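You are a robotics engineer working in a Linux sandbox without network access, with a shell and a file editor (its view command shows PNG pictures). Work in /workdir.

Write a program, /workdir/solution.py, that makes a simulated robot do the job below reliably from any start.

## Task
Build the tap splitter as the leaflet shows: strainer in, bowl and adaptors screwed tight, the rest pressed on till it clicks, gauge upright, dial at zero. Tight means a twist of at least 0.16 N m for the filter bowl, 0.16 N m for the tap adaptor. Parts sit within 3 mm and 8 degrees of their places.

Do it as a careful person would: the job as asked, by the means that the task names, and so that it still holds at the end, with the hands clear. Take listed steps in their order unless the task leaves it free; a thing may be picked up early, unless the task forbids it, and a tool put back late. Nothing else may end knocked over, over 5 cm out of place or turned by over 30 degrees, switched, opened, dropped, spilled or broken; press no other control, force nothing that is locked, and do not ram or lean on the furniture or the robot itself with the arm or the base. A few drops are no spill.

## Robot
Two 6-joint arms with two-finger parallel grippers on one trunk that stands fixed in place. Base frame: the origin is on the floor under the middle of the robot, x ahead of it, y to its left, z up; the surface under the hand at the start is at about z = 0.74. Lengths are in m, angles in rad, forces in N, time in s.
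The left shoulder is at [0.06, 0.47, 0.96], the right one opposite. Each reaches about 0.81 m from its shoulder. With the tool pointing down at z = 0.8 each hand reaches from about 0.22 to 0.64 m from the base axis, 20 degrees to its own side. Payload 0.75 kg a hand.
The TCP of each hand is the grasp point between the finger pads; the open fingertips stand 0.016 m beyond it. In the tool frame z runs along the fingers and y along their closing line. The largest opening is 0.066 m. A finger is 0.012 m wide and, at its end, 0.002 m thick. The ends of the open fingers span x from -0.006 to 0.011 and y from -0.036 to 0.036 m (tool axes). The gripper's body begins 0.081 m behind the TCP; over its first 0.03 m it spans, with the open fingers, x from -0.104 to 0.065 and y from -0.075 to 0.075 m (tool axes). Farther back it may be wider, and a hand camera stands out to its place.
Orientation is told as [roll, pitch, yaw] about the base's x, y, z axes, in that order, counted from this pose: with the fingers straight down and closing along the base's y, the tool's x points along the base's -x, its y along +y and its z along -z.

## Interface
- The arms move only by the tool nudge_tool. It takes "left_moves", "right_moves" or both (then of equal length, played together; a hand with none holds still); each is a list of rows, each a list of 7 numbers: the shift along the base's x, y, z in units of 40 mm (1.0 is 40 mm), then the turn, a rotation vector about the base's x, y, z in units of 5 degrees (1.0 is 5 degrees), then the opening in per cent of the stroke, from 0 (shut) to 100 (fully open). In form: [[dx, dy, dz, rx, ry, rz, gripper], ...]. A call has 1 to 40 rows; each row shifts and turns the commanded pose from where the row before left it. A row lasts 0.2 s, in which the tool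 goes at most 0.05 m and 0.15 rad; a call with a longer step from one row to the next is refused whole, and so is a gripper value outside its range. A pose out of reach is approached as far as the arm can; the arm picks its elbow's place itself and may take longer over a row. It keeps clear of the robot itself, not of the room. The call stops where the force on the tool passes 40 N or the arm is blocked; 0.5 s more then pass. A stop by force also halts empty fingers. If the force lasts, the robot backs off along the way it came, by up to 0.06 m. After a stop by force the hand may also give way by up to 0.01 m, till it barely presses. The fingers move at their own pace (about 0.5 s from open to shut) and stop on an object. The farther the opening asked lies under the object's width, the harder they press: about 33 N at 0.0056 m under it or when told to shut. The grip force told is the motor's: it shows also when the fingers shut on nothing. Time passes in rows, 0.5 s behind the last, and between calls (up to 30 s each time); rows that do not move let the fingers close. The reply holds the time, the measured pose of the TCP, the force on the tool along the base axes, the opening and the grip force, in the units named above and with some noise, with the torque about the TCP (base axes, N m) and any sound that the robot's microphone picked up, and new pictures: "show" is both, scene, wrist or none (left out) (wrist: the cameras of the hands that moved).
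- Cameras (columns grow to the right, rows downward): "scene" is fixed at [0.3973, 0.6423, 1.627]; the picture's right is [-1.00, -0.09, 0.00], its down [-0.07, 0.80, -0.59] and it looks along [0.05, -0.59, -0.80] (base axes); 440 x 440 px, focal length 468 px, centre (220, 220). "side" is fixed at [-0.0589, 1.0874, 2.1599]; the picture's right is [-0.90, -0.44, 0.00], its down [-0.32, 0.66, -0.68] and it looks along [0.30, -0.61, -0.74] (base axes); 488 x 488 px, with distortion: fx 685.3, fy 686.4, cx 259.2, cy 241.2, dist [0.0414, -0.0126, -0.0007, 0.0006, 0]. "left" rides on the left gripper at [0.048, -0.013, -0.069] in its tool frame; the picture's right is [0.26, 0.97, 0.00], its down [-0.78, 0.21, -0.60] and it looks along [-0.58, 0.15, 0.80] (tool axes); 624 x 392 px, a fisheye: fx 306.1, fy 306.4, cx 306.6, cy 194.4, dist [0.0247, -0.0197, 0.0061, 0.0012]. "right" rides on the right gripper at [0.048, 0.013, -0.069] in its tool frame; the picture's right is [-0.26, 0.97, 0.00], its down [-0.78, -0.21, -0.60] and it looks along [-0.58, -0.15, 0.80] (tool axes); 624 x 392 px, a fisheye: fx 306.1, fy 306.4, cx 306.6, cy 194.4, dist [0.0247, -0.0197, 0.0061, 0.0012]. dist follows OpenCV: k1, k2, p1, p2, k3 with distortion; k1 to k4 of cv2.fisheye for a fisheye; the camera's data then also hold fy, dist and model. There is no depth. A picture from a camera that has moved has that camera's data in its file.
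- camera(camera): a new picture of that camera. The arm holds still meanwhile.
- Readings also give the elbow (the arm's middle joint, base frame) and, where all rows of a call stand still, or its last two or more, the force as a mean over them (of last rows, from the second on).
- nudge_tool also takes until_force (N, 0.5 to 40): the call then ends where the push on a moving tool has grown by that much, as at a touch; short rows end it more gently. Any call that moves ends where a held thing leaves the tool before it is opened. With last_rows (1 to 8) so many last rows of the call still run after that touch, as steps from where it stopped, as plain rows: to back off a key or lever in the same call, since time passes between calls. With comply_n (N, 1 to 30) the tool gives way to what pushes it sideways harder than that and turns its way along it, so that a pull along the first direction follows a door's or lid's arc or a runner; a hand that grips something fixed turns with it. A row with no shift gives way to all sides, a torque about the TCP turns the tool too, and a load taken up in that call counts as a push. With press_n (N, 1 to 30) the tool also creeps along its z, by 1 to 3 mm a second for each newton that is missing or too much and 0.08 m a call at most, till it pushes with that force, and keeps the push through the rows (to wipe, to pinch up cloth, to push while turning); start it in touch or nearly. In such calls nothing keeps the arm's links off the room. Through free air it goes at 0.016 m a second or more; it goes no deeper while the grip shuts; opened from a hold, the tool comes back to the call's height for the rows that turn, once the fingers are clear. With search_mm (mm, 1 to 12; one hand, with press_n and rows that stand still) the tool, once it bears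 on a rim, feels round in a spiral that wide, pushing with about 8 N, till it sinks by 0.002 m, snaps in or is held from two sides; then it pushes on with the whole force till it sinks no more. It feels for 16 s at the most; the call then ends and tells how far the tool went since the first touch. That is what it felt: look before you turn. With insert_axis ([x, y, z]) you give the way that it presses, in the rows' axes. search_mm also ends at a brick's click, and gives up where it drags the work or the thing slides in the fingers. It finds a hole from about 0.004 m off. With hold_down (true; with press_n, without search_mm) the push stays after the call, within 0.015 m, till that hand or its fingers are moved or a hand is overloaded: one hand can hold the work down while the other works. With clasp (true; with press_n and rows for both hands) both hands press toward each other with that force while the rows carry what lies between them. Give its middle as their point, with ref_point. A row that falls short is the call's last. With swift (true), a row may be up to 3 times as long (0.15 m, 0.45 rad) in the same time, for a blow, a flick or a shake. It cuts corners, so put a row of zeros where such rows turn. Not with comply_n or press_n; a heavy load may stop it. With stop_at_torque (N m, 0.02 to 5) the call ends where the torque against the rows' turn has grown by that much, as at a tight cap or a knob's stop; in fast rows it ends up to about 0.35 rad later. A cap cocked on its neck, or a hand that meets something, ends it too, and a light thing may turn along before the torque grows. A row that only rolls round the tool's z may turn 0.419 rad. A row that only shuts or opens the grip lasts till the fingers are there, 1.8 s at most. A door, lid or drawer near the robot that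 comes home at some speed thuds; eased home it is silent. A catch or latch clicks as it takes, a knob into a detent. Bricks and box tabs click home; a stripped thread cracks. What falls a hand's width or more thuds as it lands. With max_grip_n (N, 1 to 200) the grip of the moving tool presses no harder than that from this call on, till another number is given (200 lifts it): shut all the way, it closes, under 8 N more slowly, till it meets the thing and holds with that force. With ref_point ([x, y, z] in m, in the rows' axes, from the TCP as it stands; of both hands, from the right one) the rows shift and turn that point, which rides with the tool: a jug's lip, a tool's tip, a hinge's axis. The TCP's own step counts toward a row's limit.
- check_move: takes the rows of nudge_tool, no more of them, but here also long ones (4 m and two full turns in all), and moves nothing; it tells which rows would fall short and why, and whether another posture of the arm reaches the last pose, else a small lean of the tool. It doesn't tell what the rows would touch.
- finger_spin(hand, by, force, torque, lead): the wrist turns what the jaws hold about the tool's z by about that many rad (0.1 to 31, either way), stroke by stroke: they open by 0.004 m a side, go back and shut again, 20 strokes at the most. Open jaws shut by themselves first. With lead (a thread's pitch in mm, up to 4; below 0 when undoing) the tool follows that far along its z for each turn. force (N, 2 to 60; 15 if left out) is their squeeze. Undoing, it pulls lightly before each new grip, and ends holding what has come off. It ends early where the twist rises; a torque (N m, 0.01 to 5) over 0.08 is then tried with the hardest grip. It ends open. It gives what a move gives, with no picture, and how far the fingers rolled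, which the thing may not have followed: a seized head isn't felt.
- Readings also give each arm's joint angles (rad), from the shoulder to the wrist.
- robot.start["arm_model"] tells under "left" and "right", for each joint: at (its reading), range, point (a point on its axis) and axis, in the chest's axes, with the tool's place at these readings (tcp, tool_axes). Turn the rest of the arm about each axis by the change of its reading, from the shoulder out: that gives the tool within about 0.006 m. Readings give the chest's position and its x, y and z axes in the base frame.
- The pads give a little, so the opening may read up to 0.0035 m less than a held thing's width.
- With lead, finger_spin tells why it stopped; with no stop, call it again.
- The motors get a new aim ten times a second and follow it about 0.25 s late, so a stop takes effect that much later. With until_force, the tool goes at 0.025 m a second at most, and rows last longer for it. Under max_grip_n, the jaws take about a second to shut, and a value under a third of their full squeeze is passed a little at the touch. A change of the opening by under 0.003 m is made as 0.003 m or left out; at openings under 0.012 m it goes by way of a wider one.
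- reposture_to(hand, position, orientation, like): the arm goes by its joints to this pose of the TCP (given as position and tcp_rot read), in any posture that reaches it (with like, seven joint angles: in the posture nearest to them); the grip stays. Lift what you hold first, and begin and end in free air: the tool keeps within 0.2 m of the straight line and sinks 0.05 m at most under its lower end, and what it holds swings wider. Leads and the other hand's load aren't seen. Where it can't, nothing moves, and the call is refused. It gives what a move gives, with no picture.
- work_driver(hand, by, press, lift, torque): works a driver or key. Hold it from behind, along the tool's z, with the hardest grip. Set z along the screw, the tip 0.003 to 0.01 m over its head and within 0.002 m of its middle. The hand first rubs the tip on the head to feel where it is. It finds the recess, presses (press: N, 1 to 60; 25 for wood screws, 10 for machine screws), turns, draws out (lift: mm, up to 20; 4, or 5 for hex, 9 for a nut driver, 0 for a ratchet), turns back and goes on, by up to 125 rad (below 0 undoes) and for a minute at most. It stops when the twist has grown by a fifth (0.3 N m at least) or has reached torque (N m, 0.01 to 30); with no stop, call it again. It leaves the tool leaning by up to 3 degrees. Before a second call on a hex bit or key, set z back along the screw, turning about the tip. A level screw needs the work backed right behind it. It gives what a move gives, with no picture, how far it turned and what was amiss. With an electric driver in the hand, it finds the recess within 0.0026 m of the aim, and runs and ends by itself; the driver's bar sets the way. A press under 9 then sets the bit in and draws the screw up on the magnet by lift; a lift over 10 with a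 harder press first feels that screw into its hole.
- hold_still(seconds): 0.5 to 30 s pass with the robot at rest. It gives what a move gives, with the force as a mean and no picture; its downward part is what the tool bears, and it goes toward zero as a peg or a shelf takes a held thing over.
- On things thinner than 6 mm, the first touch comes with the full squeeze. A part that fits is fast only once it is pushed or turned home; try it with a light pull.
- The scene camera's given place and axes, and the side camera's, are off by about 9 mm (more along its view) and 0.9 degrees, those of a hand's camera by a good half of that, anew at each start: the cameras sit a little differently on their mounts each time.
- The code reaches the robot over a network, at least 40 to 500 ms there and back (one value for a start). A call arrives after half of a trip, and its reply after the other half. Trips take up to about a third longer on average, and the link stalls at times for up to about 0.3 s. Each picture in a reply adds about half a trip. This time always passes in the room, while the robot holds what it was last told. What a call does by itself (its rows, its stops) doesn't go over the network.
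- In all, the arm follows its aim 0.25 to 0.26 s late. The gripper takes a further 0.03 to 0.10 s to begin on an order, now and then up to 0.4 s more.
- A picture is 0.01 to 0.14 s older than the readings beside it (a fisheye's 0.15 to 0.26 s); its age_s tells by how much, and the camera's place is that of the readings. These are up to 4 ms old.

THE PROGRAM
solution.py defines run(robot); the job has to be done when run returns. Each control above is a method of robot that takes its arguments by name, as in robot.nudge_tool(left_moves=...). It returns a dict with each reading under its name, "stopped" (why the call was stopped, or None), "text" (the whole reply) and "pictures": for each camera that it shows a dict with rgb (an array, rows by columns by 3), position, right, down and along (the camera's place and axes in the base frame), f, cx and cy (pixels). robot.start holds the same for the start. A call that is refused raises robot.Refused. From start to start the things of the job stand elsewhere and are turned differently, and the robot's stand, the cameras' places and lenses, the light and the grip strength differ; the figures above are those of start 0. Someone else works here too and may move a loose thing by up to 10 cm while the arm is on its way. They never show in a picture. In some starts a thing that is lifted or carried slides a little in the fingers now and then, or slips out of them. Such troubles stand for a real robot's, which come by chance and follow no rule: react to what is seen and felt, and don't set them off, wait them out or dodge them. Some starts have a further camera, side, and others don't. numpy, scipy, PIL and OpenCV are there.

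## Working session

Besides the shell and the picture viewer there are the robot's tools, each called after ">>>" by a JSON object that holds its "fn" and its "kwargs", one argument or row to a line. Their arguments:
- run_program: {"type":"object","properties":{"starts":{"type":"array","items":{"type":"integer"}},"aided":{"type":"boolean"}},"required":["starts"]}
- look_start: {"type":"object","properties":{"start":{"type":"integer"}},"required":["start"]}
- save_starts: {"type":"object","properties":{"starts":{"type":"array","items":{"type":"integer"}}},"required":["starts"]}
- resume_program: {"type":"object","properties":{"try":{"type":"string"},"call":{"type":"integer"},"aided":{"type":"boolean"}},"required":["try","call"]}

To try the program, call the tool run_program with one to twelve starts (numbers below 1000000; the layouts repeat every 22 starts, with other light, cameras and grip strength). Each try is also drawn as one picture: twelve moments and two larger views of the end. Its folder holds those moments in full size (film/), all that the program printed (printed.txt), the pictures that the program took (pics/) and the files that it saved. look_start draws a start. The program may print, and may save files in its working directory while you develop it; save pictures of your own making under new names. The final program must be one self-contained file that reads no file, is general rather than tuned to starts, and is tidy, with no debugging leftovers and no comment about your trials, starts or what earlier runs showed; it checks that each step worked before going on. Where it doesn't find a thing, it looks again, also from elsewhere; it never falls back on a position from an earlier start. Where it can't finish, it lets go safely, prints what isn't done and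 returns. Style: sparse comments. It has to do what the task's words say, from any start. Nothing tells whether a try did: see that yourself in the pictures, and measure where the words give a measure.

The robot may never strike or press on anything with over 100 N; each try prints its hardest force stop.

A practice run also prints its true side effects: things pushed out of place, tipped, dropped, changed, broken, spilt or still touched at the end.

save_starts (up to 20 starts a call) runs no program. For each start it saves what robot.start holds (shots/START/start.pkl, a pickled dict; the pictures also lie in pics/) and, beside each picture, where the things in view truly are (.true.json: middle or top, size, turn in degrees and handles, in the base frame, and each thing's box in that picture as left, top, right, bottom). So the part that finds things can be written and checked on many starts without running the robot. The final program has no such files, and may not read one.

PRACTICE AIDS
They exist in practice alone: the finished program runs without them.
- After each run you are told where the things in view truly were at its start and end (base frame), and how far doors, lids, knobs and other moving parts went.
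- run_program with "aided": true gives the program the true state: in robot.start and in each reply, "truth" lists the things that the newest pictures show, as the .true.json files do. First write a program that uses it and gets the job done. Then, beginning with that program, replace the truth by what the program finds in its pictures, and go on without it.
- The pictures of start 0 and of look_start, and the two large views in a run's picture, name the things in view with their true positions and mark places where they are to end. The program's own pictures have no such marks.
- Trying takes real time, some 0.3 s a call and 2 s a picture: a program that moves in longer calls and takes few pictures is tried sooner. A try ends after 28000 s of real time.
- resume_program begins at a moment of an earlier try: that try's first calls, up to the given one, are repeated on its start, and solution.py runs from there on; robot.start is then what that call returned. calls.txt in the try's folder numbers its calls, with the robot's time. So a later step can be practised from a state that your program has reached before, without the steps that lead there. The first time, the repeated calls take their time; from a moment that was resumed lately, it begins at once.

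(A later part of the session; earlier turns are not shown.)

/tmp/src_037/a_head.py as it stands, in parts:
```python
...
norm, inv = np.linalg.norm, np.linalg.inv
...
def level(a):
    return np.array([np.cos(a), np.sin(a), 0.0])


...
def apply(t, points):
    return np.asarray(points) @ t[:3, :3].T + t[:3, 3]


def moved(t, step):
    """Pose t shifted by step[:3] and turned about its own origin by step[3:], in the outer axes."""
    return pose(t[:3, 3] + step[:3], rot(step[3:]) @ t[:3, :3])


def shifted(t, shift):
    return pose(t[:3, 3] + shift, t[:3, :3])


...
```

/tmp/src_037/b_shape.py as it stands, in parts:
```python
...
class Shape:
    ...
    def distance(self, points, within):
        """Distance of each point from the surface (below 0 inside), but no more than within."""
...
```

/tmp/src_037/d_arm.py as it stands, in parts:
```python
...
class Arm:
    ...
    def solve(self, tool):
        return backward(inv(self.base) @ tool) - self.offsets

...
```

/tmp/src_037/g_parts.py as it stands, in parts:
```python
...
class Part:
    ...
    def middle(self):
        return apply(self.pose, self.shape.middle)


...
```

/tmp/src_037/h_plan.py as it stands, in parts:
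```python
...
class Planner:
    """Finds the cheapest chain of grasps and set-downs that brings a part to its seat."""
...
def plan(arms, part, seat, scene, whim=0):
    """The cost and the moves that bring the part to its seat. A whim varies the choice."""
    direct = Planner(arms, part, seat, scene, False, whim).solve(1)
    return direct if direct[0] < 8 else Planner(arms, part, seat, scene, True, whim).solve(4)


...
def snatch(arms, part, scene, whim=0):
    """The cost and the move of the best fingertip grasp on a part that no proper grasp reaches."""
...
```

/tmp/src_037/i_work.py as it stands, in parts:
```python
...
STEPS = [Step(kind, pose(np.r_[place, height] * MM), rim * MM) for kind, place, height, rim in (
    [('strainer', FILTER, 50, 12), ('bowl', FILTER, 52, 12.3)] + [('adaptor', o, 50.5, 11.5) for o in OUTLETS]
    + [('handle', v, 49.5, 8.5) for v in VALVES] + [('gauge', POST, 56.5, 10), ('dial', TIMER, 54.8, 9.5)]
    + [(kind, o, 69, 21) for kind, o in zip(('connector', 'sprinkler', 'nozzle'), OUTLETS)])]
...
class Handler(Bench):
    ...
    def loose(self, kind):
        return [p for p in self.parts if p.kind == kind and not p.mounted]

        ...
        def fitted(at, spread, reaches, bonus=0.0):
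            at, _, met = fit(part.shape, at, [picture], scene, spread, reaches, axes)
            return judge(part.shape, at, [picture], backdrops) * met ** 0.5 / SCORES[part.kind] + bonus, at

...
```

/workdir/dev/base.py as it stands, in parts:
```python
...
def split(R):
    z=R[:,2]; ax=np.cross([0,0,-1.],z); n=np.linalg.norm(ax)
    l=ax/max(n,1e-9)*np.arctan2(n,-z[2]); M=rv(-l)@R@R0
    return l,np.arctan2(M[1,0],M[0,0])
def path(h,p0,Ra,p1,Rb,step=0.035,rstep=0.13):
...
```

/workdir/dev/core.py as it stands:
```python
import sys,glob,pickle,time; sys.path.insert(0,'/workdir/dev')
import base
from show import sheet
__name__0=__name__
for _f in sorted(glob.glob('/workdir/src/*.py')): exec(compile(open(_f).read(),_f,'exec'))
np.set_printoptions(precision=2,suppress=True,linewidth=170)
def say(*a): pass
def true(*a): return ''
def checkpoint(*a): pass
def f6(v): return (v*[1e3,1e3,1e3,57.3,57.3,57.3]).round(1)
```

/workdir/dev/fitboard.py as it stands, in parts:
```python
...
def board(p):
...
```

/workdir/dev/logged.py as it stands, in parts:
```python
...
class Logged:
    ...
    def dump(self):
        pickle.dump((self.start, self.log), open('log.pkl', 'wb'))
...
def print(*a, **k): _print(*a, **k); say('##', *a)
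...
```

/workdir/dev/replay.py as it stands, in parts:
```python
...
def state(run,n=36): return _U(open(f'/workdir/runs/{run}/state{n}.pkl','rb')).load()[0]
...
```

```bash
cd /workdir/dev; nproc; cat > t33.py <<'EOF'
"""how often a part moved by 5..10 cm is beyond the planner"""
from replay import *
from multiprocessing import Pool
RUNS={}
for r in sorted(glob.glob('/workdir/runs/03[1-6]_*')):
    if os.path.exists(r+'/state36.pkl'): RUNS[int(r.split('start')[1])%22]=os.path.basename(r)
def cases(lay):
    b=state(RUNS[lay]); rng=np.random.default_rng(lay); fitted=[]
    for step in STEPS:
        seat=b.board@step.seat
        for part in [p for p in b.loose(step.kind) if p not in [f[0] for f in fitted]][:1]:
            scene=b.scene(part,*(f[0] for f in fitted))+[(f[0].shape,f[1]) for f in fitted]
            n=0
            for _ in range(100):
                at=shifted(part.pose,level(rng.uniform(0,2*np.pi))*rng.uniform(0.05,0.1))
                pts=apply(at,part.shape.corners)
                if pts[:,0].min()<0.2 or pts[:,0].max()>0.85: continue
                if min(s.distance(apply(inv(t),pts),0.05).min() for s,t in scene)<0.012: continue
                yield b,Part(part.kind,at,1),seat,scene
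                n+=1
                if n==4: break
            fitted.append((part,seat))
def one(lay):
    out=[]
    for i,(b,p,seat,scene) in enumerate(cases(lay)):
        how='plan'
        if not Planner(b.arms,p,seat,scene,False,0).solve(1)[1] and not plan(b.arms,p,seat,scene)[1]:
            how='snatch' if snatch(b.arms,p,scene)[1] else 'none'
        out.append((lay,i,p.kind,p.middle.round(3),how))
    return out
if __name__=='__main__':
    allr=[]
    for r in Pool(2).imap(one,sorted(RUNS)):
        allr+=r; pickle.dump(allr,open('/tmp/moved.pkl','wb'))
        print(r[0][0],len(r),'snatch',sum(x[4]=='snatch' for x in r),[(x[2],x[3][:2].tolist()) for x in r if x[4]=='none'],flush=True)
EOF
OMP_NUM_THREADS=1 python3 t33.py > /tmp/t33.txt 2>&1; cat /tmp/t33.txt
```

```text
2
Still running in the background as job /tmp/bash_jobs.1000/e38101ea4cf4 (pid 10406).
```

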